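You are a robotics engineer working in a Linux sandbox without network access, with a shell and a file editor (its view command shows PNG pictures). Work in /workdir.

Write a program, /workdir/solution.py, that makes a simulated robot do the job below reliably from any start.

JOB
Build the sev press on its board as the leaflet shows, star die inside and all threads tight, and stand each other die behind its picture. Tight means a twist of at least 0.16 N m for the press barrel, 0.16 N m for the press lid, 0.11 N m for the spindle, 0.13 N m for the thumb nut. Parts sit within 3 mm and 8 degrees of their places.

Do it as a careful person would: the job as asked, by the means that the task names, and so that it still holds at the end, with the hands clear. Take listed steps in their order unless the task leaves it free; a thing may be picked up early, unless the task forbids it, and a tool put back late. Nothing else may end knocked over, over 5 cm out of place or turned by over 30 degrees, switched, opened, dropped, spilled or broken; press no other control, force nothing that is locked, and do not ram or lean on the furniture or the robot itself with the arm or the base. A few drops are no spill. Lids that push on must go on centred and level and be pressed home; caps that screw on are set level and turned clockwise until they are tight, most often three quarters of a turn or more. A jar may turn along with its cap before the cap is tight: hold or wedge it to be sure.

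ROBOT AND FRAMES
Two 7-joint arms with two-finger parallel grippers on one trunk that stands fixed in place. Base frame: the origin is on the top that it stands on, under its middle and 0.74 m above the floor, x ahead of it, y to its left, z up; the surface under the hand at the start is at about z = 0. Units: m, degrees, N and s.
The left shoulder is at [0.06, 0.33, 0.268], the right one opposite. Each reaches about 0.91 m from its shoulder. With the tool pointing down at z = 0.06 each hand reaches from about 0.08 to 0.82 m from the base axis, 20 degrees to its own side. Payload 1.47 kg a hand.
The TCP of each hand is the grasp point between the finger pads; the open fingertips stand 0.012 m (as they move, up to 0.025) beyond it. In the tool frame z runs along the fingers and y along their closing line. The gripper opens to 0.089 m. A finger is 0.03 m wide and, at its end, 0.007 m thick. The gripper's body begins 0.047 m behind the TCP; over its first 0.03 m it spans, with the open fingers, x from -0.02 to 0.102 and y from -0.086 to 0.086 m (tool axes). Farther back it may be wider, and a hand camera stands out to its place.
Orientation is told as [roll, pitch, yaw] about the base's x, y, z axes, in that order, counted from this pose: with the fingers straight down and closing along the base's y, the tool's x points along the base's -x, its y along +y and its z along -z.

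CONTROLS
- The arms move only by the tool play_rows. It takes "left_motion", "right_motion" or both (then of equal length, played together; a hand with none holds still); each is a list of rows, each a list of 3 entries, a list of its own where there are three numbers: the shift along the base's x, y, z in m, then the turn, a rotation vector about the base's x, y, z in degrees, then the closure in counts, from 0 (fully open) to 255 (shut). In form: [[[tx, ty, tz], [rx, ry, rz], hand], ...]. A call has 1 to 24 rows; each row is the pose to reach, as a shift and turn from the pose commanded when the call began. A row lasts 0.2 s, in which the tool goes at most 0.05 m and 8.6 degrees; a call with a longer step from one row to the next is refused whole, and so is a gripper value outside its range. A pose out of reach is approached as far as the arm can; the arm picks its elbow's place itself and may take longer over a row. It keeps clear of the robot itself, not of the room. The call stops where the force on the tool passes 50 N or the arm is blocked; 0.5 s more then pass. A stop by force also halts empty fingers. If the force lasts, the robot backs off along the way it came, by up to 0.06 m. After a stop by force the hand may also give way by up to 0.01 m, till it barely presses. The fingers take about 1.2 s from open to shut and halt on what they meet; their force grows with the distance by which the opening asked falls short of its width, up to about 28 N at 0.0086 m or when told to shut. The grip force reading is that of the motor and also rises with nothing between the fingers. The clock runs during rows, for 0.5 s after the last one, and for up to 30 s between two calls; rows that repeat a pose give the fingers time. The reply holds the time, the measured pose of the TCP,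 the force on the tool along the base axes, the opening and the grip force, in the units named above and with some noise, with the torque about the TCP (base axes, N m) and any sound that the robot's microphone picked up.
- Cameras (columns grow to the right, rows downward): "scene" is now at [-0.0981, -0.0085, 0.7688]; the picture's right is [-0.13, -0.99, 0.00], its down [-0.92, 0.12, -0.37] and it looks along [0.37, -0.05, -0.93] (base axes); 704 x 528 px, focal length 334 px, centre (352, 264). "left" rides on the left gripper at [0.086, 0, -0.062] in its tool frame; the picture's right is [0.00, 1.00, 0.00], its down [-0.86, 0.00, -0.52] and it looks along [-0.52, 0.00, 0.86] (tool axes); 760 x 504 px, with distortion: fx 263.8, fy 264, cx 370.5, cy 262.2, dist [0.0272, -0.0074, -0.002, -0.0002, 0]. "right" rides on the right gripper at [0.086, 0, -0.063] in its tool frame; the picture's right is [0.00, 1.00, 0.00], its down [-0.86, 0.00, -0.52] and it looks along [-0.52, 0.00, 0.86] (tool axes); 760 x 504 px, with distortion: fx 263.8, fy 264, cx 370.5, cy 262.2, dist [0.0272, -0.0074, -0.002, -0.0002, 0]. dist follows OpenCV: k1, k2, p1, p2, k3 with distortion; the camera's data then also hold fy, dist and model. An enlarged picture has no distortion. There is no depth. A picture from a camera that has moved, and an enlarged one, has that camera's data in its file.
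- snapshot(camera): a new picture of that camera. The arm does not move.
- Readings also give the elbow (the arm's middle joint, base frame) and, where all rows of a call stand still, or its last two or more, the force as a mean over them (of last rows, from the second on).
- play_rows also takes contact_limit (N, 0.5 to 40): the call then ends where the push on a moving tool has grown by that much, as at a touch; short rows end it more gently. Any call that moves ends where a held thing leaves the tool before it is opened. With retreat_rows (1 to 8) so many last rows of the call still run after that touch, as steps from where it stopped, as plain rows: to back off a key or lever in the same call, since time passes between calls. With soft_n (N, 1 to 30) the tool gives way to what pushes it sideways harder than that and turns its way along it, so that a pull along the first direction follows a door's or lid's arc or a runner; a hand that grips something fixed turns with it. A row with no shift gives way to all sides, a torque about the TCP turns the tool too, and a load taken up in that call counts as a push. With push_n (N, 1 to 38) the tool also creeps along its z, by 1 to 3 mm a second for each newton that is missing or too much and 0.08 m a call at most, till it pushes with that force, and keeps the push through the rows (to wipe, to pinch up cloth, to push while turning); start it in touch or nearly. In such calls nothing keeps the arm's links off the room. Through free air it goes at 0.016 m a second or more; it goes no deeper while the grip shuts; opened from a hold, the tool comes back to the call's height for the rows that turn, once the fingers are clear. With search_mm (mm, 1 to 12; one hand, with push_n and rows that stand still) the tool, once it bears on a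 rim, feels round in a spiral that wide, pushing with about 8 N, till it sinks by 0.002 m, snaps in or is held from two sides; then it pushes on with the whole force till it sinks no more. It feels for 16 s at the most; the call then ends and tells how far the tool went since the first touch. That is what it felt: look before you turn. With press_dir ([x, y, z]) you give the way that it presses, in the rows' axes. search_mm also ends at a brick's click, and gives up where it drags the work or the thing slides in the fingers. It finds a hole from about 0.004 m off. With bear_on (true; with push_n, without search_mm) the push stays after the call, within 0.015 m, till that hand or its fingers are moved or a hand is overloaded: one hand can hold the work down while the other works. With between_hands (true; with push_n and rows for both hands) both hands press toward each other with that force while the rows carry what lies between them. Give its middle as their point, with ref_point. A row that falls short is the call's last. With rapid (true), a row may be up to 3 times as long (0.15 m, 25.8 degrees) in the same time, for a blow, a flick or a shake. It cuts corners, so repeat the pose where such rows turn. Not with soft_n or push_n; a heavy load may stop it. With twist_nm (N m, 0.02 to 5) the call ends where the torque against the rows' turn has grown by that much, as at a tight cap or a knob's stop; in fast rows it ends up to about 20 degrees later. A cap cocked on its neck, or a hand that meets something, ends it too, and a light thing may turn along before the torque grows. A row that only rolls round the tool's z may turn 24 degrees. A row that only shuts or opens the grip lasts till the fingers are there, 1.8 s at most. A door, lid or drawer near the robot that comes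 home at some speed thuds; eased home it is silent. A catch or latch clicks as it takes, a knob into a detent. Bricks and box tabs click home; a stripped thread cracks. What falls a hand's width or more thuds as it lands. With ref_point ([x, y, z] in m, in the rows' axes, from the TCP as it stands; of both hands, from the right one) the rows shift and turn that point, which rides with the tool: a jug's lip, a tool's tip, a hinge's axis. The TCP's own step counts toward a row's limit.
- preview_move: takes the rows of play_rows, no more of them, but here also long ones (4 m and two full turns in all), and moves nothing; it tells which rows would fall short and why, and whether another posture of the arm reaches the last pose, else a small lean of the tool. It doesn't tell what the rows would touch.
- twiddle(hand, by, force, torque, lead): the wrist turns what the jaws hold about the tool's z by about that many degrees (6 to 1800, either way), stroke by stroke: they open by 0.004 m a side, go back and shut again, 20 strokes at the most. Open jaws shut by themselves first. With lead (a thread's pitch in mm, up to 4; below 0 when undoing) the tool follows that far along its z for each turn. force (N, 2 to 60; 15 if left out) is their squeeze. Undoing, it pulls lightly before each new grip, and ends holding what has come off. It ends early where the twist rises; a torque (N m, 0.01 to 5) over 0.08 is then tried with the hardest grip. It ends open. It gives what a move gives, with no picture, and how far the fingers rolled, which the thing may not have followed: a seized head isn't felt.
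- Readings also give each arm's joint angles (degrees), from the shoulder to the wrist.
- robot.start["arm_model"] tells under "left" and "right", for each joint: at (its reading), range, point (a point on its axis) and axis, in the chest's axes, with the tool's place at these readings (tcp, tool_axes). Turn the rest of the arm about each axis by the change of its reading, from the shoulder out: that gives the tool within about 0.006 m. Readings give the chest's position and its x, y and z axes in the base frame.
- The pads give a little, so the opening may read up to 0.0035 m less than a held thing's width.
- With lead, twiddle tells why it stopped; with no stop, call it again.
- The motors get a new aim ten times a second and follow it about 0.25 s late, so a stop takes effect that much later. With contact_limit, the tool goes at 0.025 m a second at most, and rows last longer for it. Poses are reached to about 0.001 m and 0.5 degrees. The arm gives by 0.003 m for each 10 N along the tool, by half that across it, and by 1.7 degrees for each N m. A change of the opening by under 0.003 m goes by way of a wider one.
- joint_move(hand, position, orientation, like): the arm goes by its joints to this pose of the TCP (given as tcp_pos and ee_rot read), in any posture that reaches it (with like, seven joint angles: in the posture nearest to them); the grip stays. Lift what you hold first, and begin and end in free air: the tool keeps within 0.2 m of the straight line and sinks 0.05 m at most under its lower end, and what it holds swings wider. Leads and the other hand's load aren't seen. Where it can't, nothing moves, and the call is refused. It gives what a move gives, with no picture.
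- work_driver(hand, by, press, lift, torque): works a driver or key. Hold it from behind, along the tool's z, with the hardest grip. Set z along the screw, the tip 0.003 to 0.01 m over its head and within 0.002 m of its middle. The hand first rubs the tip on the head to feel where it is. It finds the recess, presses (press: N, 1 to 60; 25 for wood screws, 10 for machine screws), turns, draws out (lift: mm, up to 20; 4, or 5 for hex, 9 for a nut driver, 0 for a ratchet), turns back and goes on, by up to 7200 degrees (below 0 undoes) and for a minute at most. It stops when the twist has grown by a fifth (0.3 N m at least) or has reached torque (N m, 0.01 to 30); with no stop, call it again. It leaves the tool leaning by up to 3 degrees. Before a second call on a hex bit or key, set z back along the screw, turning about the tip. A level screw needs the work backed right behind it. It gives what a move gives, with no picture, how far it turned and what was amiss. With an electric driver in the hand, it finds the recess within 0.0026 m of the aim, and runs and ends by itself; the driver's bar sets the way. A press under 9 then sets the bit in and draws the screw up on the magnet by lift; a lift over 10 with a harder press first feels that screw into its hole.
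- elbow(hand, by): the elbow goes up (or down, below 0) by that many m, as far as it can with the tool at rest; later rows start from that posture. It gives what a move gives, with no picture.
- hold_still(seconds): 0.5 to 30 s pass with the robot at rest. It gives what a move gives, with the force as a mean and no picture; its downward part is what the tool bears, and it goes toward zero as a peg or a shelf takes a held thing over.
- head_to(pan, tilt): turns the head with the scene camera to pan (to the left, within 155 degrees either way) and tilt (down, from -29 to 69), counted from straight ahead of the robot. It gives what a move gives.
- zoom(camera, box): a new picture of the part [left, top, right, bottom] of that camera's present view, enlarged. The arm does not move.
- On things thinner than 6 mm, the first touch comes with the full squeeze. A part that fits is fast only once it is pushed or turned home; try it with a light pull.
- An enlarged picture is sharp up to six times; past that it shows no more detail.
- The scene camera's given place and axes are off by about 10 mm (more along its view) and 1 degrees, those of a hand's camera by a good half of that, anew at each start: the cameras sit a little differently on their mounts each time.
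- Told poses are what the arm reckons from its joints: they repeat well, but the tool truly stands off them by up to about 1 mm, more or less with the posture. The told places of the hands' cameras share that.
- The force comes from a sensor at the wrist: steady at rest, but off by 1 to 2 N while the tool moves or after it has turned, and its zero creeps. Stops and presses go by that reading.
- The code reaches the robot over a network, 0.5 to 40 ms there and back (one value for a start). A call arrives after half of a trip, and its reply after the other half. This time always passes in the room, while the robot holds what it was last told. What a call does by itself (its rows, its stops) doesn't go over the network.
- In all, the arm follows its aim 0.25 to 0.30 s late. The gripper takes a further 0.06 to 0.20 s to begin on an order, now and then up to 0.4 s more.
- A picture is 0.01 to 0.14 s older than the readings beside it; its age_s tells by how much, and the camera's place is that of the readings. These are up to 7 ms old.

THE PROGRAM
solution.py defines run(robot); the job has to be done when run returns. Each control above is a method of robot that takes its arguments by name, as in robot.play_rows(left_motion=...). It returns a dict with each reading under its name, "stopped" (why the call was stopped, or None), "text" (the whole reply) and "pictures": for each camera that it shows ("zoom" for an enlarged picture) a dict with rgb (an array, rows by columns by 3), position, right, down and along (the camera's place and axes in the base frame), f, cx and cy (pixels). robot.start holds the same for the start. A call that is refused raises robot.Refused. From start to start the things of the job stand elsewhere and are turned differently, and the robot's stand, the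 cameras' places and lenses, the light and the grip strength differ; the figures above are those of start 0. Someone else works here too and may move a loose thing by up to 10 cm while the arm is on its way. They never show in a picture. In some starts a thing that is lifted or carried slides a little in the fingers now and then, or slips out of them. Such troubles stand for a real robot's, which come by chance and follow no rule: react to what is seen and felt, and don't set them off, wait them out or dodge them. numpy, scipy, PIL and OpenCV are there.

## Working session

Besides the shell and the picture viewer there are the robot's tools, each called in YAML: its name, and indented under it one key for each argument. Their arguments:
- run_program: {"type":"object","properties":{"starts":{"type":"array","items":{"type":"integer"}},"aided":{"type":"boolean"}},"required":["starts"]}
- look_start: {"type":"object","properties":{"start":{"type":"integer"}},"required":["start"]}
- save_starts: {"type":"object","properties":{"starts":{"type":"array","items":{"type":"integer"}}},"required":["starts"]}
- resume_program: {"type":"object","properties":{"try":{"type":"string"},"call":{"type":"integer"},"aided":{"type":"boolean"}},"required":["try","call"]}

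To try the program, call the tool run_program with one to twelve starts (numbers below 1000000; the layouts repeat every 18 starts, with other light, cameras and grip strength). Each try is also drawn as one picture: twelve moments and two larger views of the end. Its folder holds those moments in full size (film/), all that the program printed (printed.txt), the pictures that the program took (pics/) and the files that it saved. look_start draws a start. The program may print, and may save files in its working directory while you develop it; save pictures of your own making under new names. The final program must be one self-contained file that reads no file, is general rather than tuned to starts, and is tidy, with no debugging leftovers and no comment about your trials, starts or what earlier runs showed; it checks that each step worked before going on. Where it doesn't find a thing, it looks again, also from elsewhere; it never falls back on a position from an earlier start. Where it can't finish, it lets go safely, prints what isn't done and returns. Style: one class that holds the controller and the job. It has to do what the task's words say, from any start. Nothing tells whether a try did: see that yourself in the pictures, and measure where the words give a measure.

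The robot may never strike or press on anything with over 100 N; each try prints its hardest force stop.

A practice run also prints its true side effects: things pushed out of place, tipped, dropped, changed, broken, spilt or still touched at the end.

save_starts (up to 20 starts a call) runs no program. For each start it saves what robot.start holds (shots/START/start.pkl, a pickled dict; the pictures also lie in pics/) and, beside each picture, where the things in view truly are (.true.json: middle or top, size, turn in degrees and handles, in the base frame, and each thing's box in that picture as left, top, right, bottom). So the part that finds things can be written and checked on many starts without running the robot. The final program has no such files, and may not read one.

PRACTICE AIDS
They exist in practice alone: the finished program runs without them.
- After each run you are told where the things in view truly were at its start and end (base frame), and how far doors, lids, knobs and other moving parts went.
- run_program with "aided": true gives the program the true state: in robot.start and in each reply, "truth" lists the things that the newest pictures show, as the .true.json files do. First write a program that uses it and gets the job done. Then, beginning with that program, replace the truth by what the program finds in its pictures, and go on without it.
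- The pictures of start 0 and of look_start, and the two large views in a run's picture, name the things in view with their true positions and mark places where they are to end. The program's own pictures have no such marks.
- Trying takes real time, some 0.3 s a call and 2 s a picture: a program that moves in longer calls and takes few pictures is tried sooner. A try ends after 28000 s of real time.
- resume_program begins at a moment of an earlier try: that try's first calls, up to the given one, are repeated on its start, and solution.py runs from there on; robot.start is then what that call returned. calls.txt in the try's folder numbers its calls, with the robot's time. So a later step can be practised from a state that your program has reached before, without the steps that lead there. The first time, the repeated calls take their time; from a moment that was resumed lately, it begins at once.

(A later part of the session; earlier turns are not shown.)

```bash
cd /workdir; cat src/d_arm.py; sed -n 1,330p src/e_controller.py
```

```text
# ---------------------------------------------------------------- the arms

def spin(axis, radians):
    cross = np.array([[0, -axis[2], axis[1]], [axis[2], 0, -axis[0]], [-axis[1], axis[0], 0]])
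    return np.eye(3) + np.sin(radians) * cross + (1 - np.cos(radians)) * cross @ cross


def arm_chain(arm, angles):
    """The tool's pose, and the joints' points and axes, at these joint angles."""
    a, points, axes = arm["chest"], [], []
    for point, axis, angle in zip(arm["point"], arm["axis"], np.radians(angles - arm["at"])):
        points.append(carry(a, point))
        axes.append(a[:3, :3] @ axis)
        turned = spin(axis, angle)
        a = a @ pose(point - turned @ point, turned)
    return a @ arm["tool"], np.array(points), np.array(axes)


def arm_solve(arm, target, angles, wrist=None):
    """Joint angles near the given ones for this tool pose, with joint 5 near wrist if that is
    given; None if there are none. The joints' ranges aren't heeded."""
    angles = np.array(angles, float)
    for _ in range(60):
        tool, points, axes = arm_chain(arm, angles)
        miss = step_between(tool, target) * [1, 1, 1, 0.3, 0.3, 0.3]
        jacobian = np.r_[np.cross(axes, tool[:3, 3] - points).T, 0.3 * axes.T]
        if wrist is not None:
            jacobian = np.r_[jacobian, [[0, 0, 0.002, 0, 0, 0, 0], [0, 0, 0, 0, 0.006, 0, 0]]]
            miss = np.r_[miss, np.radians([-0.002 * angles[2], 0.006 * (wrist - angles[4])])]
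        step = np.degrees(np.linalg.solve(jacobian.T @ jacobian + 2e-5 * np.eye(7), jacobian.T @ miss))
        angles += step * min(1, 20 / (np.abs(step).max() + 1e-9))
        if np.abs(step).max() < 0.1:
            break
    return angles if np.linalg.norm(miss[:6]) < 0.002 else None


def joint_room(arm, angles):
    """How many degrees each joint is from the end of its range."""
    return np.minimum(angles - arm["range"][:, 0], arm["range"][:, 1] - angles)


def segment_points(a, b, count):
    return a + np.linspace(0, 1, count)[:, None] * (b - a)


def between(a, b, length, degrees):
    """Evenly spaced poses from a (left out) to b."""
    step = step_between(a, b)
    count = max(1, int(np.ceil(max(np.linalg.norm(step[:3]) / length, np.degrees(np.linalg.norm(step[3:])) / degrees) - 1e-6)))
    return [nudged(a, step * (i + 1) / count) for i in range(count)]


def along(start, waypoints, length, degrees):
    legs = [(a, b) for a, b in zip([start] + waypoints, waypoints) if not np.allclose(a, b)]
    return [p for a, b in legs for p in between(a, b, length, degrees)] or [start]


def as_rows(start, poses, closure):
    steps = [step_between(start, p) for p in poses]
    return [[s[:3].tolist(), np.degrees(s[3:]).tolist(), closure] for s in steps]


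# ---------------------------------------------------------------- the job

HANDS = ("left", "right")
SIDE = {"left": 1, "right": -1}
OTHER = {"left": "right", "right": "left"}
WRIST = np.array([-0.076, 0, -0.247])
COLUMNS = [tube(radius, z, x=60, y=y) for y in (330, -330) for radius, z in ((45, (0, 335)), (66, (0, 25)))]
MAST = [tube(58, (0, 47)), box((-133, 72), (-25, 25), (85, 107)), *placed(shift(x=0.022) @ turn("y", -15), [tube(22, (100, 800))])]
TABLE = box((-200, 900), (-900, 900), (-30, 0))
LOOSE = ("cross handle", "press barrel", "die ring", "press lid", "piston", "thumb nut")
FIXTURES = ("board", "leaflet", "die holder", "parts holder")
PRESS = ("die ring", "star die", "press barrel", "piston", "press lid", "spindle", "cross handle", "thumb nut")
STEEL = ("piston", "spindle")
WOODEN = ("board", "die holder", "parts holder")
DIES = SPARE_DIES + ("star die",)
DROPPED_IN = ("star die", "piston")
SLENDER = SPARE_DIES + ("spindle",)
PASSABLE = SLENDER + ("die ring", "press lid", "cross handle")
LEANS = np.array([-turn("xy", (roll, lean))[2, :3] for roll in range(-45, 46, 15) for lean in range(-45, 91, 5)])
LEVELS = np.array([0, 12, 18, 24]) * MM
SHUT = 255
HIGH = 0.35
CLOSE = 0.27
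FOUND = 0.55
SURE = 0.45
LIKELY = 0.25
RESTING = slack_of((4, 4, 0.6), (0.03, 0.03, 4))

# How a part is held: the fingertips' height over its origin, its width there, the opening to come
# with and the opening to let go with (mm), and the step between the tool's possible yaws on it.
Grip = collections.namedtuple("Grip", "tips width coming leaving step")
GRIPS = {
    "die ring": Grip(8.8, 59, 74, 68, 60), "star die": Grip(-2.8, 50.8, 64, 60, 30),
    "press barrel": Grip(62, 52, 68, 64, 30), "piston": Grip(62, 14, 40, 17.5, 30),
    "press lid": Grip(3, 60, 74, 70, 30), "spindle": Grip(67, 22, 44, 34, 30),
    "cross handle": Grip(4.5, 22, 44, 32, 180), "thumb nut": Grip(7.5, 25, 40, 35, 30),
    "die holder": Grip(7, 70, 86, 84, 180), **dict.fromkeys(SPARE_DIES, Grip(0, 3, 20, 14, 180))}

# Where a part that has fallen can be gripped: the spot between the pads, which close along its y, the part's width
# there, how far the fingertips stop short of it (mm) and the step between the possible turns about its z (0: any).
Hold = collections.namedtuple("Hold", "spot width short step")
ON_EDGE = turn("x", 90)
HOLDS = {
    "die ring": [Hold(shift(z=0.01), 59, 0, 60)], "press lid": [Hold(shift(z=0.008), 60, 0, 0)],
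    "press barrel": [Hold(shift(z=z), 52, 0, 0) for z in (0.03, 0.065)],
    "piston": [Hold(shift(z=z), 14, 0, 0) for z in (0.035, 0.055)],
    "spindle": [Hold(shift(z=0.045), 9.6, 0, 0), Hold(shift(z=0.03), 9.6, 0, 0), Hold(shift(z=0.076), 21.2, 0, 0)],
    "thumb nut": [Hold(shift(z=0.008), 25, 0, 0), Hold(shift(z=0.0098) @ ON_EDGE, 19.6, 0, 180)],
    "cross handle": [Hold(shift(x=x, z=0.008) @ side, width, 0, 180)
                     for x in (-0.046, 0, 0.046) for side, width in ((np.eye(4), 22), (ON_EDGE, 14.8 if x else 7.7))],
    **dict.fromkeys(DIES, [Hold(turn("z", 90), 50.8, 0, 0), Hold(ON_EDGE, 3, 14, 180)])}

# Where a part goes: its mate, its seat's height on that, how far over the seat it begins to enter
# and how far over it the hand sets it (mm), and the step between its possible yaws there.
Seat = collections.namedtuple("Seat", "mate height entry rest step")
SEATS = {
    "die ring": Seat("board", 16, 8, 0, 60), "star die": Seat("die ring", 4.5, 18.5, 18, 30),
    "press barrel": Seat("die ring", 6, 14, 6.2, 30), "piston": Seat("press barrel", 0, 95, 18, 30),
    "press lid": Seat("press barrel", 83, 12, 6, 30), "spindle": Seat("press lid", -8, 36, 16.3, 90),
    "cross handle": Seat("spindle", 78, 18, 0, 90), "thumb nut": Seat("spindle", 90, 10, 6.3, 30),
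    **dict.fromkeys(SPARE_DIES, Seat("board", 35.3, 14.5, 0, 180))}

# A thread's pitch (mm), the twist that counts as tight and the twist to aim for (N m).
Thread = collections.namedtuple("Thread", "pitch tight goal")
THREADS = {"press barrel": Thread(2, 0.16, 0.23), "press lid": Thread(2, 0.16, 0.22),
           "spindle": Thread(4, 0.11, 0.17), "thumb nut": Thread(1, 0.13, 0.18)}


def from_shoulder(hand, point):
    return (point - [0.06, SIDE[hand] * 0.33, 0]) * [1, 1, 0]


def easy_yaw(hand, point):
    """The tool's yaw at which the last joint is in the middle of its range."""
    x, y, _ = from_shoulder(hand, point)
    return np.degrees(np.arctan2(y, x)) + 180


def clear_of_shoulder(hand, point):
    """The point, moved outward if it is too close to the shoulder for the hand to pass its height."""
    out = from_shoulder(hand, point)
    return point + out * max(0, 0.21 / np.linalg.norm(out) - 1)


class SevPress:
    """The controller of the two arms and the job that it does."""

    def __init__(self, robot):
        self.robot = robot
        self.readings = dict(robot.start)
        self.bias = {hand: np.zeros(3) for hand in HANDS}
        self.arms = {hand: self.arm_model(hand) for hand in HANDS}
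        self.aim = {hand: self.tool(hand) for hand in HANDS}
        self.closure = dict.fromkeys(HANDS, 0)
        self.width = dict.fromkeys(HANDS, 0)
        self.dead_ends = {hand: [] for hand in HANDS}
        self.lens = {name: dict(f=p["f"], centre=np.array([p["cx"], p["cy"]]), size=np.array(p["rgb"].shape[1::-1]))
                     for name, p in robot.start["pictures"].items()}
        self.mount = {hand: inverse(self.tool(hand)) @ told_camera(robot.start["pictures"][hand]) for hand in HANDS}
        self.head = told_camera(robot.start["pictures"]["scene"])
        self.correction = {name: np.eye(4) for name in self.lens}
        self.body = COLUMNS + placed(turn("z", robot.start["head pan, tilt"][0]), MAST)
        self.table = None
        self.walls = []
        self.things = {}
        self.held = {}
        self.calibrated = False
        self.carrier = {}
        self.home = {}
        self.last_seen = {}
        self.blocked = []
        self.slots = {}
        self.built = []

    # ---- readings

    def call(self, control, **arguments):
        reply = getattr(self.robot, control)(**arguments)
        self.readings.update(reply)
        return reply

    def arm_model(self, hand):
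        told = self.readings["arm_model"][hand]
        arm = {key: np.array(told[key], float) for key in ("point", "axis", "at", "range")}
        arm["axis"] /= np.linalg.norm(arm["axis"], axis=1)[:, None]
        arm["tool"] = pose(told["tcp"], Rotation.from_matrix(np.array(told["tool_axes"]).T).as_matrix())
        arm["chest"] = pose(self.readings["chest position"])
        return arm

    def tool(self, hand):
        """The tool's pose, less the small offset between its reading and the told places of its camera."""
        place = self.readings[hand + "_tcp_pos"] + self.bias[hand]
        return pose(place) @ turn("xyz", self.readings[hand + "_ee_rot"]) @ turn("y", 180)

    def angles(self, hand):
        return np.array(self.readings[hand + "_joint angles"])

    def opening(self, hand):
        return self.readings[hand + "_grip_width"]

    def grips(self, hand):
        """Whether the fingers stand as they should on what they were shut on, or have been opened."""
        return self.closure[hand] < SHUT or abs(self.opening(hand) - self.width[hand]) < min(0.005, 0.6 * self.width[hand])

    def feel_load(self, hand):
        if hand in self.held:
            if not self.grips(hand):
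                raise LookupError(f"the {self.held[hand][0]} slipped out of the fingers")
            self.last_seen[self.held[hand][0]] = self.tool(hand)[:3, 3]

    def place(self, name, at):
        """Notes a thing's new pose; what it carries goes with it."""
        for rider in [rider for rider, carrier in self.carrier.items() if carrier == name]:
            self.place(rider, at @ inverse(self.things[name]) @ self.things[rider])
        self.things[name] = at

    def forget(self, name):
        """Notes that a part no longer stands where it did."""
        self.last_seen[name] = carry(self.things.pop(name), MODELS[name]["middle"])
        self.carrier.pop(name, None)

    def solids(self, without=()):
        """The robot's own columns and all things that stand somewhere."""
        return self.body + [solid for name, at in self.things.items() if name not in without
                            for solid in placed(at, MODELS[name]["solids"])]

    def on_table(self, points, margin=0.0):
        return ((points[..., :2] > self.table[0] + margin) & (points[..., :2] < self.table[1] - margin)).all(-1)

    def obstacles(self, hand, without=()):
        """The solids in a hand's way, with the other hand if that holds something out."""
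        other = OTHER[hand]
        busy = hand_solids(self.opening(other)) + [CAMERA_SOLID] if other in self.held else []
        return self.solids(without) + self.walls + placed(self.tool(other), busy)

    # ---- moving

    def play(self, hand, poses, **options):
        """Plays these poses as rows, and gives the reason if it was stopped on the way."""
        for first in range(0, len(poses), 24):
            part = poses[first:first + 24]
            reply = self.call("play_rows", **{hand + "_motion": as_rows(self.aim[hand], part, self.closure[hand])}, **options)
            self.aim[hand] = self.tool(hand) if reply["stopped"] or "push_n" in options else part[-1]
            self.feel_load(hand)
            if reply["stopped"]:
                return reply["stopped"]
            if "out of reach" in reply["text"] and np.linalg.norm((self.tool(hand) - part[-1])[:3, 3]) > 0.004:
                self.aim[hand] = self.tool(hand)
                self.dead_ends[hand].append((part[-1][:3, 3], self.angles(hand)[5]))
                raise LookupError(f"the {hand} arm fell short")
        return None

    def move(self, hand, *waypoints, length=0.035, rest=2, **options):
        poses = along(self.aim[hand], list(waypoints), length, 8.4)
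        return self.play(hand, poses + poses[-1:] * rest, **options)

    def steer(self, hand, target, length=0.005, **options):
        """Moves on to a target, making up for how far the arm now lags behind its aim."""
        return self.move(hand, nudged(target, step_between(self.tool(hand), self.aim[hand])), length=length, rest=3, **options)

    def lift(self, hand, height, length=0.02):
        return self.move(hand, shift(z=height) @ self.aim[hand], length=length)

    def grip(self, hand, opening):
        self.closure[hand] = int(np.clip(round(SHUT * (1 - opening / 0.0893)), 0, SHUT))
        self.play(hand, [self.aim[hand]] * 2)

    def shut(self, hand, width):
        """Shuts the fingers. Tells whether they met something of this width."""
        self.width[hand] = width * MM
        self.grip(hand, 0)
        return self.grips(hand)

    def hand_skin(self, hand, opening, bare=False):
        """Points on the hand and on what it holds, in the tool's frame."""
        points = [skin_of(solid, 0.014) for solid in hand_solids(opening) + [CAMERA_SOLID]]
        if hand in self.held and not bare:
            name, at = self.held[hand]
            points.append(carry(at, MODELS[name]["skin"]))
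        return np.vstack(points)

    @staticmethod
    def clearance(skin, poses, solids):
        points = np.vstack([carry(p, skin) for p in poses])
        hubs = np.array([carry(p, skin.mean(0)) for p in poses])
        reach = np.linalg.norm(skin - skin.mean(0), axis=1).max() + 0.03
        return min(0.03, distance([s for s in solids if distance([s], hubs).min() < reach], points).min())

    def follow(self, hand, angles, waypoints):
        """The joint angles at the end of these waypoints, or None if the arm can't go through them."""
        arm, tall = self.arms[hand], self.walls + placed(self.things.get("leaflet", shift(z=-9)), MODELS["leaflet"]["solids"])
        needed = np.minimum([5, 3, 5, 3, 5, 5, 12], joint_room(arm, angles) - 1)
        for p in along(arm_chain(arm, angles)[0], waypoints, 0.04, 20):
            angles = arm_solve(arm, p, angles)
            if angles is None or (joint_room(arm, angles) < needed).any() or angles[3] < 25:
                return None
            if any(np.linalg.norm(p[:3, 3] - place) < 0.03 and angles[5] * bend > 0 for place, bend in self.dead_ends[hand]):
                return None
            joints = arm_chain(arm, angles)[1]
            links = np.vstack([segment_points(joints[3], joints[4], 6), joints[6], carry(p, WRIST * UP)])
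            if distance(tall if p[2, 2] < -0.9 else self.solids() + self.walls + [TABLE], links).min() < 0.06:
                return None
        return angles

    def in_reach(self, hand, waypoints):
        rows = as_rows(self.aim[hand], along(self.aim[hand], waypoints, 0.3, 90)[:24], self.closure[hand])
        return "every row is in reach" in self.call("preview_move", **{hand + "_motion": rows})["text"]

    def route(self, hand, opening, start, angles, target, then):
        """Waypoints (up, across, down) to the target, clear of all things, from which the arm can
        go on through the poses `then`; None if there are none."""
        skin, solids = self.hand_skin(hand, opening), self.obstacles(hand) + [TABLE]
        spin_step = step_between(start, target)[3:]
        angle = np.linalg.norm(spin_step)
        if np.linalg.norm(target[:2, 3] - start[:2, 3]) < 0.01 and angle < 0.1:
            return [target] if self.follow(hand, angles, [target, *then]) is not None else None
        spins = [spin_step] + ([spin_step * (1 - 2 * np.pi / angle)] if abs(spin_step[2]) > max(0.5, 0.8 * angle) else [])
        for detour, spin_step in itertools.product((0, 0.12), spins):
            for extra in (0, 0.025, 0.05, 0.08, 0.12, 0.17, 0.23, 0.3):
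                height = max(start[2, 3], target[2, 3]) + extra
                a, b = (np.r_[p[:2, 3], height] for p in (start, target))
                before, after = [], [target]
                if height > 0.2:
                    a, b = clear_of_shoulder(hand, a), clear_of_shoulder(hand, b)
                    before = [pose(np.r_[p[:2], max(0.2, start[2, 3])], start[:3, :3]) for p in (start[:, 3], a)]
                    after = [pose(np.r_[p[:2], max(0.2, target[2, 3])], target[:3, :3]) for p in (b, target[:, 3])] + after
                across = [nudged(pose(a + (b - a) * k + [detour * np.sin(np.pi * k), 0, 0], start[:3, :3]),
                                 np.r_[0, 0, 0, spin_step * k]) for k in np.linspace(0, 1, 5)]
                if self.clearance(skin, along(across[-1], after, 0.03, 15), solids) < 0.008:
                    return None
                poses = along(across[0], across, 0.03, 15)
                if self.clearance(skin, poses + [shift(z=-0.015) @ p for p in poses if hand in self.held], solids) > 0.015:
                    if self.follow(hand, angles, before + across + after + list(then)) is not None:
                        return before + across + after
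                    break
        return None

    def parking(self, hand):
        """The pose and posture, high over the table and to the side, in which the arm waits."""
        at = pointing_down((0.34, SIDE[hand] * 0.46, HIGH), 180 + SIDE[hand] * 25)
        return at, arm_solve(self.arms[hand], at, [-25, -30, 0, 130, 0, 80, 0], 0)

    def overhand(self, hand, target, way):
        """A pose and posture with the wrist outside the tool, from which the arm gets at a target close to its shoulder."""
        arm = self.arms[hand]
        angles = np.array([0, -20, -50 * way, 120, 150 * way, -75, 0])
        at = arm_chain(arm, angles)[0]
        at = pointing_down(np.r_[at[:2, 3], HIGH], tool_yaw(at))
        angles = arm_solve(arm, at, angles)
        swing = wrap(easy_yaw(hand, target[:3, 3]) - easy_yaw(hand, at[:3, 3]))
        angles[0] += swing * arm["axis"][0, 2]
        angles[6] = wrap(angles[6] + (tool_yaw(target) - tool_yaw(at) - swing) * arm_chain(arm, angles)[2][6, 2])
        angles = np.clip(angles, arm["range"][:, 0] + 8, arm["range"][:, 1] - 8)
        return arm_chain(arm, angles)[0], angles

    def rise(self, hand):
        """Takes the hand up over everything, clear of its shoulder and not too far from it."""
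        start = self.aim[hand]
        out = from_shoulder(hand, start[:3, 3])
        reach = np.linalg.norm(out)
        for height, farthest in itertools.product((0.2, 0.15, 0.13), (0.9, 0.6, 0.5, 0.4)):
            low = shift(z=max(0, height - start[2, 3])) @ start
            across = pose(out * (np.clip(reach, 0.25, farthest) / reach - 1))
            waypoints = [low, across @ low if reach < 0.25 else low, across @ shift(z=max(0, HIGH - start[2, 3])) @ start]
            if np.allclose(start, waypoints[-1], atol=0.01):
                return
            if self.in_reach(hand, waypoints):
                break
        self.move(hand, *waypoints, length=0.045, rest=0)

    def swing(self, hand, angles):
        at = arm_chain(self.arms[hand], angles)[0] @ turn("y", 180)
        self.call("joint_move", hand=hand, position=at[:3, 3].tolist(), like=angles.tolist(),
                  orientation=Rotation.from_matrix(at[:3, :3]).as_euler("xyz", degrees=True).tolist())
        self.aim[hand] = self.tool(hand)
        self.feel_load(hand)

    def go_home(self, hand, angles):
        """Takes the arm to a high posture. With a load, or where that fails, the wrist is bent over in short moves."""
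        if np.abs(self.angles(hand) - angles).max() <= 8:
            return
        if max(self.angles(hand)[5], angles[5]) < 0:
            self.park(hand)
        self.rise(hand)
        start = self.angles(hand)
        if hand not in self.held:
            with contextlib.suppress(self.robot.Refused):
                return self.swing(hand, angles)
        if start[5] * angles[5] < 0:
            for share, bend in ((0.17, -58), (0.33, -30), (0.5, -15), (0.5, 15), (0.75, 50)):
```

```bash
cd /workdir; sed -n 331,640p src/e_controller.py
```

```text
                midway = start + share * (angles - start)
                midway[5] = bend * np.sign(angles[5])
                with contextlib.suppress(self.robot.Refused):
                    self.swing(hand, midway)
        self.swing(hand, angles)

    def park(self, hand):
        self.go_home(hand, self.parking(hand)[1])

    def travel(self, options, opening=None):
        """Goes to the first of these (hand, target, poses to go on through) that can be reached: from where
        the arm is, else by way of another posture. Gives its number, or None."""
        for stage, (number, (hand, target, then)) in itertools.product(("here", "parked", 1, -1), list(enumerate(options))):
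            close = np.linalg.norm(from_shoulder(hand, target[:3, 3])) < CLOSE
            if stage == "here" and (close or hand in self.held or self.angles(hand)[5] > 0):
                start, angles = self.aim[hand], self.angles(hand)
            elif stage == "parked":
                start, angles = self.parking(hand)
            elif stage != "here" and close and from_shoulder(hand, target[:3, 3])[0] > -0.05:
                start, angles = self.overhand(hand, target, stage)
            else:
                continue
            waypoints = self.route(hand, opening or self.opening(hand), start, angles, target, then)
            if waypoints is None:
                continue
            if OTHER[hand] not in self.held:
                self.park(OTHER[hand])
            try:
                self.go_home(hand, angles)
            except self.robot.Refused:
                continue
            if opening and abs(opening - self.opening(hand)) > 0.003:
                self.grip(hand, opening)
            if self.in_reach(hand, waypoints + list(then)):
                stopped = self.move(hand, *waypoints, length=0.03 if hand in self.held else 0.045, rest=3)
                if stopped:
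                    raise RuntimeError(f"the {hand} arm was stopped on its way: {stopped}")
                return number
        return None

    def travel_cheaply(self, options, opening=None):
        """Goes to one of the cheapest of these (cost, hand, target, poses to go on through, ...) that can
        be reached, and gives it; else None."""
        options = sorted(options, key=lambda option: option[0])
        for first in range(0, min(len(options), 180), 6):
            number = self.travel([option[1:4] for option in options[first:first + 6]], opening)
            if number is not None:
                return options[first + number]
        return None

    @staticmethod
    def strain(hand, tool, wish=0):
        """How far a pose is from the arm's easiest ones."""
        off = wrap(tool_yaw(tool) - easy_yaw(hand, tool[:3, 3]) - wish)
        return abs(off) / 90 + 8 * abs(np.linalg.norm(from_shoulder(hand, carry(tool, WRIST * UP))) - 0.4)

    # ---- seeing

    def look(self, camera, point=None, radius=None, part=(0, 0, 1, 1)):
        """An enlarged view of what lies within radius of a point, or of a part of the camera's picture."""
        lens = self.lens[camera]
        frame = np.array(part) * np.tile(lens["size"], 2)
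        if point is not None:
            told = self.head if camera == "scene" else self.tool(camera) @ self.mount[camera]
            seen = carry(inverse(told @ self.correction[camera]), point)
            half = lens["size"] / 2 * np.clip(2 * lens["f"] * radius * np.linalg.norm(seen) / seen[2] ** 2 / lens["size"][1], 1 / 6, 1)
            middle = np.clip(pixels(lens, seen), half, lens["size"] - half)
            frame = np.r_[middle - half, middle + half]
        picture = self.call("zoom", camera=camera, box=[round(v) for v in frame])["pictures"]["zoom"]
        told = told_camera(picture)
        view = dict(name=camera, rgb=picture["rgb"], f=picture["f"], centre=np.array([picture["cx"], picture["cy"]]) - 0.5,
                    told=told, camera=told @ self.correction[camera], hands=[])
        if camera == "scene":
            self.head = told
        else:
            view["tool"], view["read"] = told @ inverse(self.mount[camera]), self.tool(camera)
            if self.calibrated:
                self.bias[camera] += 0.3 * (view["tool"] - view["read"])[:3, 3]
        for hand in HANDS:
            tool = view["tool"] if hand == camera else self.tool(hand)
            view["hands"] += placed(tool, hand_solids(self.opening(hand)))
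        return view

    def occluders(self, view, name):
        solids = self.solids(without=[name]) + view["hands"]
        for hand, (held, at) in self.held.items():
            if held != name:
                solids += placed(view.get("tool", self.tool(hand)) @ at, MODELS[held]["solids"])
        return solids

    def measure(self, view, name, guess, reach, swing=0, slack=RESTING, plane=np.eye(3)):
        """Fits a thing near a guessed pose. Gives the pose and the share of its edges that were seen."""
        shape, others = MODELS[name], self.occluders(view, name)
        at, share = guess, 0
        for searched in (False, True):
            edges = visible_edges(view, shape, at, others)
            if len(edges) < 20:
                return guess, 0
            if searched:
                at, share = fit_edges([(view, edges)], at, at, slack)
            else:
                at = search_edges(view, edges, at, reach, swing, plane)
        return at, share

    def painted(self, view, name, size):
        """Marks in a view where a fallen part may show: 1 for metal like its own where no known
        thing is, 0.5 where a known thing may be the cause or may hide it, else 0."""
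        tones, brush = colours(view), np.ones((1 + 2 * round(0.0025 / size),) * 2, np.uint8)
        joints = [arm_chain(self.arms[hand], self.angles(hand))[1] for hand in HANDS]
        arms = [rod(arm[k], arm[k + 1], 0.075) for arm in joints for k in (1, 3)]
        pictures = placed(self.things["board"], [tube(19, (23, 25), x=x, y=y) for x, y in PICTURES])
        leaflet = placed(self.things["leaflet"], [box((-225, 225), (-110, 100), (0, 6))])
        board, known, hidden = (cv2.dilate(silhouette(view, solids), brush) for solids in (
            placed(self.things["board"], MODELS["board"]["solids"]), self.solids(without=[name, *WOODEN]) + pictures + leaflet, view["hands"] + arms))
        if name in STEEL:
            metal = np.maximum(tones["white"], tones["grey"] * (1 - board))
        else:
            metal = np.max([tones["white"], tones["brass"], tones["red"] * (1 - board) * (name == "cross handle")], axis=0)
        metal = cv2.morphologyEx(cv2.morphologyEx((metal > 0.6).astype(np.uint8), cv2.MORPH_OPEN, np.ones((3, 3))), cv2.MORPH_CLOSE, brush)
        view["paint"] = np.where(hidden, 0.5, metal * (1 - 0.5 * known)).astype(np.float32)
        view["others"] = self.occluders(view, name)
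        return view

    def strays(self, view, name):
        """The places where a view shows something unexplained that might be this part."""
        size = pixel_size(view, on_level(view, np.array([view["rgb"].shape[1::-1]]) / 2, 0)[0])
        metal, found = (self.painted(view, name, size)["paint"] > 0.75).astype(np.uint8), []
        for contour in cv2.findContours(metal, cv2.RETR_EXTERNAL, cv2.CHAIN_APPROX_NONE)[0]:
            point = on_level(view, contour[:, 0], 0.015).mean(0)
            area = cv2.contourArea(contour) * (pixel_size(view, point) / MODELS[name]["radius"]) ** 2
            if 0.04 < area < 8 and self.on_table(point) and distance(self.body, point) > 0:
                found.append(point)
        return found

    def search(self, views, names, near=None):
        """Finds these things in the views, the clearest first; near limits it to (point, radius)."""
        found = []
        for name, view in itertools.product(names, views):
            shape = MODELS[name]
            centre, radius = near or ((0.3, 0, 0), 0.7)
            spots = square_grid(radius, np.clip(shape["radius"] / 8, 0.004, 0.01)) + np.r_[centre[:2], 0]
            match = detect(view, shape, [(np.eye(4), shape["period"])], spots[self.on_table(spots)], self.occluders(view, name),
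                           1.5 if self.calibrated else 8)
            if match and match[0] > (0.4 if name == "leaflet" else 0.5):
                found.append((*match, name))
        for merit, at, name in sorted(found, key=lambda item: -item[0]):
            if name not in self.things and distance(self.solids(), carry(at, MODELS[name]["skin"] * 0.8) + 2 * MM * UP).min() > 0:
                self.things[name] = at

    def overviews(self, whole=False):
        """Lots of views that cover the table: from the head and the parked hands, then from elsewhere."""
        for hand in HANDS:
            self.park(hand)
        views = [self.look("scene", np.array([0.3, y, 0]), 0.32) for y in (0.25, -0.25)] + ([self.look("scene")] if whole else [])
        yield views + [self.look(hand, np.array([0.25, SIDE[hand] * 0.4, 0]), 0.2) for hand in HANDS]
        for (x, y, yaw), hand in itertools.product(((0.25, 0.12, 180), (0.4, 0.25, 90), (0.2, 0.55, 270), (0.42, 0.45, 0)), HANDS):
            if self.travel([(hand, pointing_down((x, SIDE[hand] * y, 0.32), SIDE[hand] * yaw), [])]) is not None:
                yield [self.look(hand, part=(0.12, 0, 0.88, 0.76))]

    def measure_table(self):
        """Learns where the table ends: there is a wall behind it and other people's work at its sides."""
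        for hand in HANDS:
            self.park(hand)
        self.table = table_bounds(self.look("scene"))
        (_, right), (far, left) = self.table / MM
        self.walls = [box((far, far + 100), (-1200, 1200), (0, 900))] + [
            box((-200, far), (y + side * 120, y + side * 500), (0, 250)) for y, side in ((left, 1), (right, -1))]

    def survey(self, names):
        """Looks over the table for these things."""
        for name in names:
            self.things.pop(name, None)
        for views in self.overviews("leaflet" in names):
            for _ in range(2):
                self.search(views, [name for name in names if name not in self.things])
            if all(name in self.things for name in names):
                return
        raise RuntimeError("can't find the " + ", ".join(name for name in names if name not in self.things))

    def views_around(self, point, radius):
        """Takes a hand to three sides of a point, and gives a view of what lies within radius of it from each."""
        sides, last = [], None
        for _ in range(3):
            options = [(self.strain(hand, tool) / 2 + 15 * (back + extra) + 2 * (hand != last) + 4 * (apart < 75), hand, tool, [])
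                       for hand in HANDS for back in (0, 0.08, 0.16) for extra in (0, 0.1) for yaw in range(0, 360, 30)
                       for tool in [pointing_down(point + (0.07 + radius + extra) * UP, yaw) @ shift(x=back)]
                       for apart in [min((abs(wrap(yaw - side)) for side in sides), default=180)]
                       if apart > 40 and np.linalg.norm(from_shoulder(hand, tool[:3, 3])) > CLOSE]
            chosen = self.travel_cheaply(options, 0.08)
            if chosen:
                last = chosen[1]
                sides.append(tool_yaw(chosen[2]))
                yield self.look(last, point, radius)

    def haunts(self, name):
        """The places into which a part may fall as if it had been put there, each as (carrier, pose)."""
        haunts = [] if name in THREADS else [(SEATS[name].mate, seat) for seat, _ in self.seats(name)[:2]]
        return [(carrier, self.things[carrier] @ at) for carrier, at in haunts + self.home.get(name, [])]

    def examine(self, name, point, radius):
        """Looks for a fallen part within radius of a point. Gives the merit and the pose of its best
        match, and the middle of the strange metal there."""
        shape = MODELS[name]
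        views = [self.painted(view, name, pixel_size(view, point)) for view in self.views_around(point, radius)]
        if len(views) < 2:
            return 0, None, None
        rough = [coarser(view, point, shape["radius"] / 55) for view in views]
        centre = metal_centre(rough, shape, point, radius)
        guesses = [at for _, at in self.haunts(name) if np.linalg.norm(at[:3, 3] - point) < radius]
        guesses += [] if centre is None else [fit_lying(rough, shape, at, ((7, 5, 4), (4, 3, 2))) for at in lying_poses(rough, shape, centre)]

        def merit(at):
            sunk = distance(self.solids(without=[name]) + [TABLE], carry(at, shape["core"])).min() < -0.003
            return 0 if sunk else np.mean([lying_merit(view, shape, at, 0.5 if name in STEEL else 2) for view in rough])

        fits = [fit_lying(views, shape, at, ((5, 4, 3, 2), (2, 1.6, 1.6))) for at in sorted(guesses, key=merit)[-4:]]
        return *max([(merit(at), at) for at in fits], key=lambda match: match[0], default=(0, None)), centre

    def hunt(self, name):
        """Finds a part that has fallen, wherever and however it lies."""
        shape, near = MODELS[name], self.last_seen[name] * [1, 1, 0]
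        tight, column = shape["radius"] + 0.025, near + np.arange(0, 0.22, 0.01)[:, None] * UP
        top = column[distance(self.solids(without=["leaflet"]), column) < 0.04, 2].max(initial=0.03)
        haunts = [(carry(at, shape["middle"]), tight) for _, at in self.haunts(name)]
        places = [place for place in haunts if np.linalg.norm((place[0] - near)[:2]) < 0.04] + [(near + top / 2 * UP, 0.08 + top / 3)]
        tried, best = [], (0, None)
        for number, views in enumerate(itertools.chain([[]], self.overviews())):
            points = sorted((point for view in views for point in self.strays(view, name)), key=lambda point: np.linalg.norm(point - near))
            places += [(point, tight + 0.01) for point in points[:4]] + (haunts if number else [])
            while places and best[0] < SURE and len(tried) < 24:
                point, radius = places.pop(0)
                if all(np.linalg.norm(point - other) > 0.02 or radius < wide - 0.02 for other, wide in tried):
                    tried.append((point, radius))
                    merit, at, centre = self.examine(name, point, radius)
                    best = max(best, (merit, at), key=lambda match: match[0])
                    places[:0] = [] if centre is None else [(centre, tight)]
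            if best[0] > (LIKELY if number else SURE):
                return self.settle(name, best[1])
        raise RuntimeError(f"can't find the {name}")

    def settle(self, name, at):
        """Notes how a fallen part lies; exactly so, where it lies level or has fallen into its holder or its seat."""
        shape = MODELS[name]
        if shape["tilts"] == 90 and at[2, 2] < 0:
            at = at @ pose(shape["middle"]) @ turn("x", 180) @ pose(-shape["middle"])
        if abs(at[2, 2]) > 0.995:
            at = pose(carry(at, shape["middle"])) @ turn("z", yaw_of(at)) @ turn("x", 180 * (at[2, 2] < 0)) @ pose(-shape["middle"])
            gap = min(LEVELS - carry(at, shape["skin"])[:, 2].min(), key=abs)
            at = shift(z=gap * (abs(gap) < 0.003)) @ at
        self.things[name] = at
        for carrier, haunt in sorted(self.haunts(name), key=lambda haunt: abs(haunt[1][:3, 0] @ at[:3, 0])):
            if np.linalg.norm((at - haunt)[:3, 3]) < 0.004 and abs(at[:3, 2] @ haunt[:3, 2]) > 0.99:
                self.things[name], self.carrier[name] = haunt, carrier

    def adjust(self, views, board_slack):
        """Corrects a camera's place on its mount, and the board's pose, by views of the board."""
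        camera, board, sightings, nearer = views[0]["name"], self.things["board"], [], 0
        for view in views:
            loose, toward = slack_of((20, 20, 20), (2, 2, 3)), view["camera"][:3, 3] - board[:3, 3]
            for nearer in sorted(np.linspace(-0.09, 0.09, 7), key=lambda step, last=nearer: abs(step - last)):
                at, _ = self.measure(view, "board", pose(toward * nearer) @ board, 0.035, 5, loose)
                at, share = self.measure(view, "board", at, 0.002, 0, loose)
                if share > 0.8:
                    break
            if share > 0.7:
                edges = moved(at, visible_edges(view, MODELS["board"], at, self.occluders(view, "board")))
                spread = np.linalg.inv(edge_equations(view, edges, at[:3, 3], 2)[0]) + slack_of([0.25] * 3, [0.04] * 3)
                sightings.append((view["told"], inverse(view["camera"]) @ at, np.linalg.inv(np.linalg.cholesky(spread))))
        if len(sightings) < min(len(views), 3):
            return False

        def misses(x):
            return np.concatenate([weight @ step_between(nudged(board, x[6:]), told @ nudged(np.eye(4), x[:6]) @ seen)
                                   for told, seen, weight in sightings]
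                                  + [x[:6] / ([0.01] * 3 + [0.02] * 3), x[6:] / np.sqrt(np.diag(board_slack))])

        result = least_squares(misses, np.zeros(12), x_scale=0.001)
        if np.abs(result.fun).max() > 6:
            return False
        self.correction[camera] = nudged(np.eye(4), result.x[:6])
        self.things["board"] = nudged(board, result.x[6:])
        return True

    def calibrate(self, hand):
        """Views the board from three sides to learn where the hand's camera truly sits."""
        for _ in range(3):
            board = self.things["board"]
            self.things["board"] = shift(*board[:2, 3]) @ turn("z", yaw_of(board))
            middle, views, used = np.r_[board[:2, 3], 0.024], [], []
            for wish in (-90, 0, 90):
                yaws = sorted(range(-150, 151, 30), key=lambda yaw: abs(yaw - wish))
                yaws = [yaw for yaw in yaws if all(abs(wrap(yaw - other)) >= 60 for other in used)]
                targets = [pointing_down(middle + 0.17 * UP, easy_yaw(hand, middle) + yaw) @ shift(x=0.04) for yaw in yaws]
                number = self.travel([(hand, target, []) for target in targets])
                if number is not None:
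                    views.append(self.look(hand, middle, 0.13))
                    used.append(yaws[number])
            if len(views) == 3 and self.adjust(views, slack_of((30, 30, 0.01), (0.01, 0.01, 5))):
                rows = np.vstack([np.c_[view["read"][:3, :3], np.eye(3, 2)] for view in views])
                gaps = np.concatenate([(view["told"] - view["read"])[:3, 3] for view in views])
                offsets = np.linalg.lstsq(rows, gaps, rcond=None)[0]
                axes = Rotation.from_matrix([(inverse(view["read"]) @ view["told"])[:3, :3] for view in views]).mean()
                self.mount[hand] = pose(offsets[:3], axes.as_matrix())
                self.bias[hand][:2] += offsets[3:]
                return
            self.survey(["board"])
        raise RuntimeError(f"can't calibrate the {hand} camera")
```

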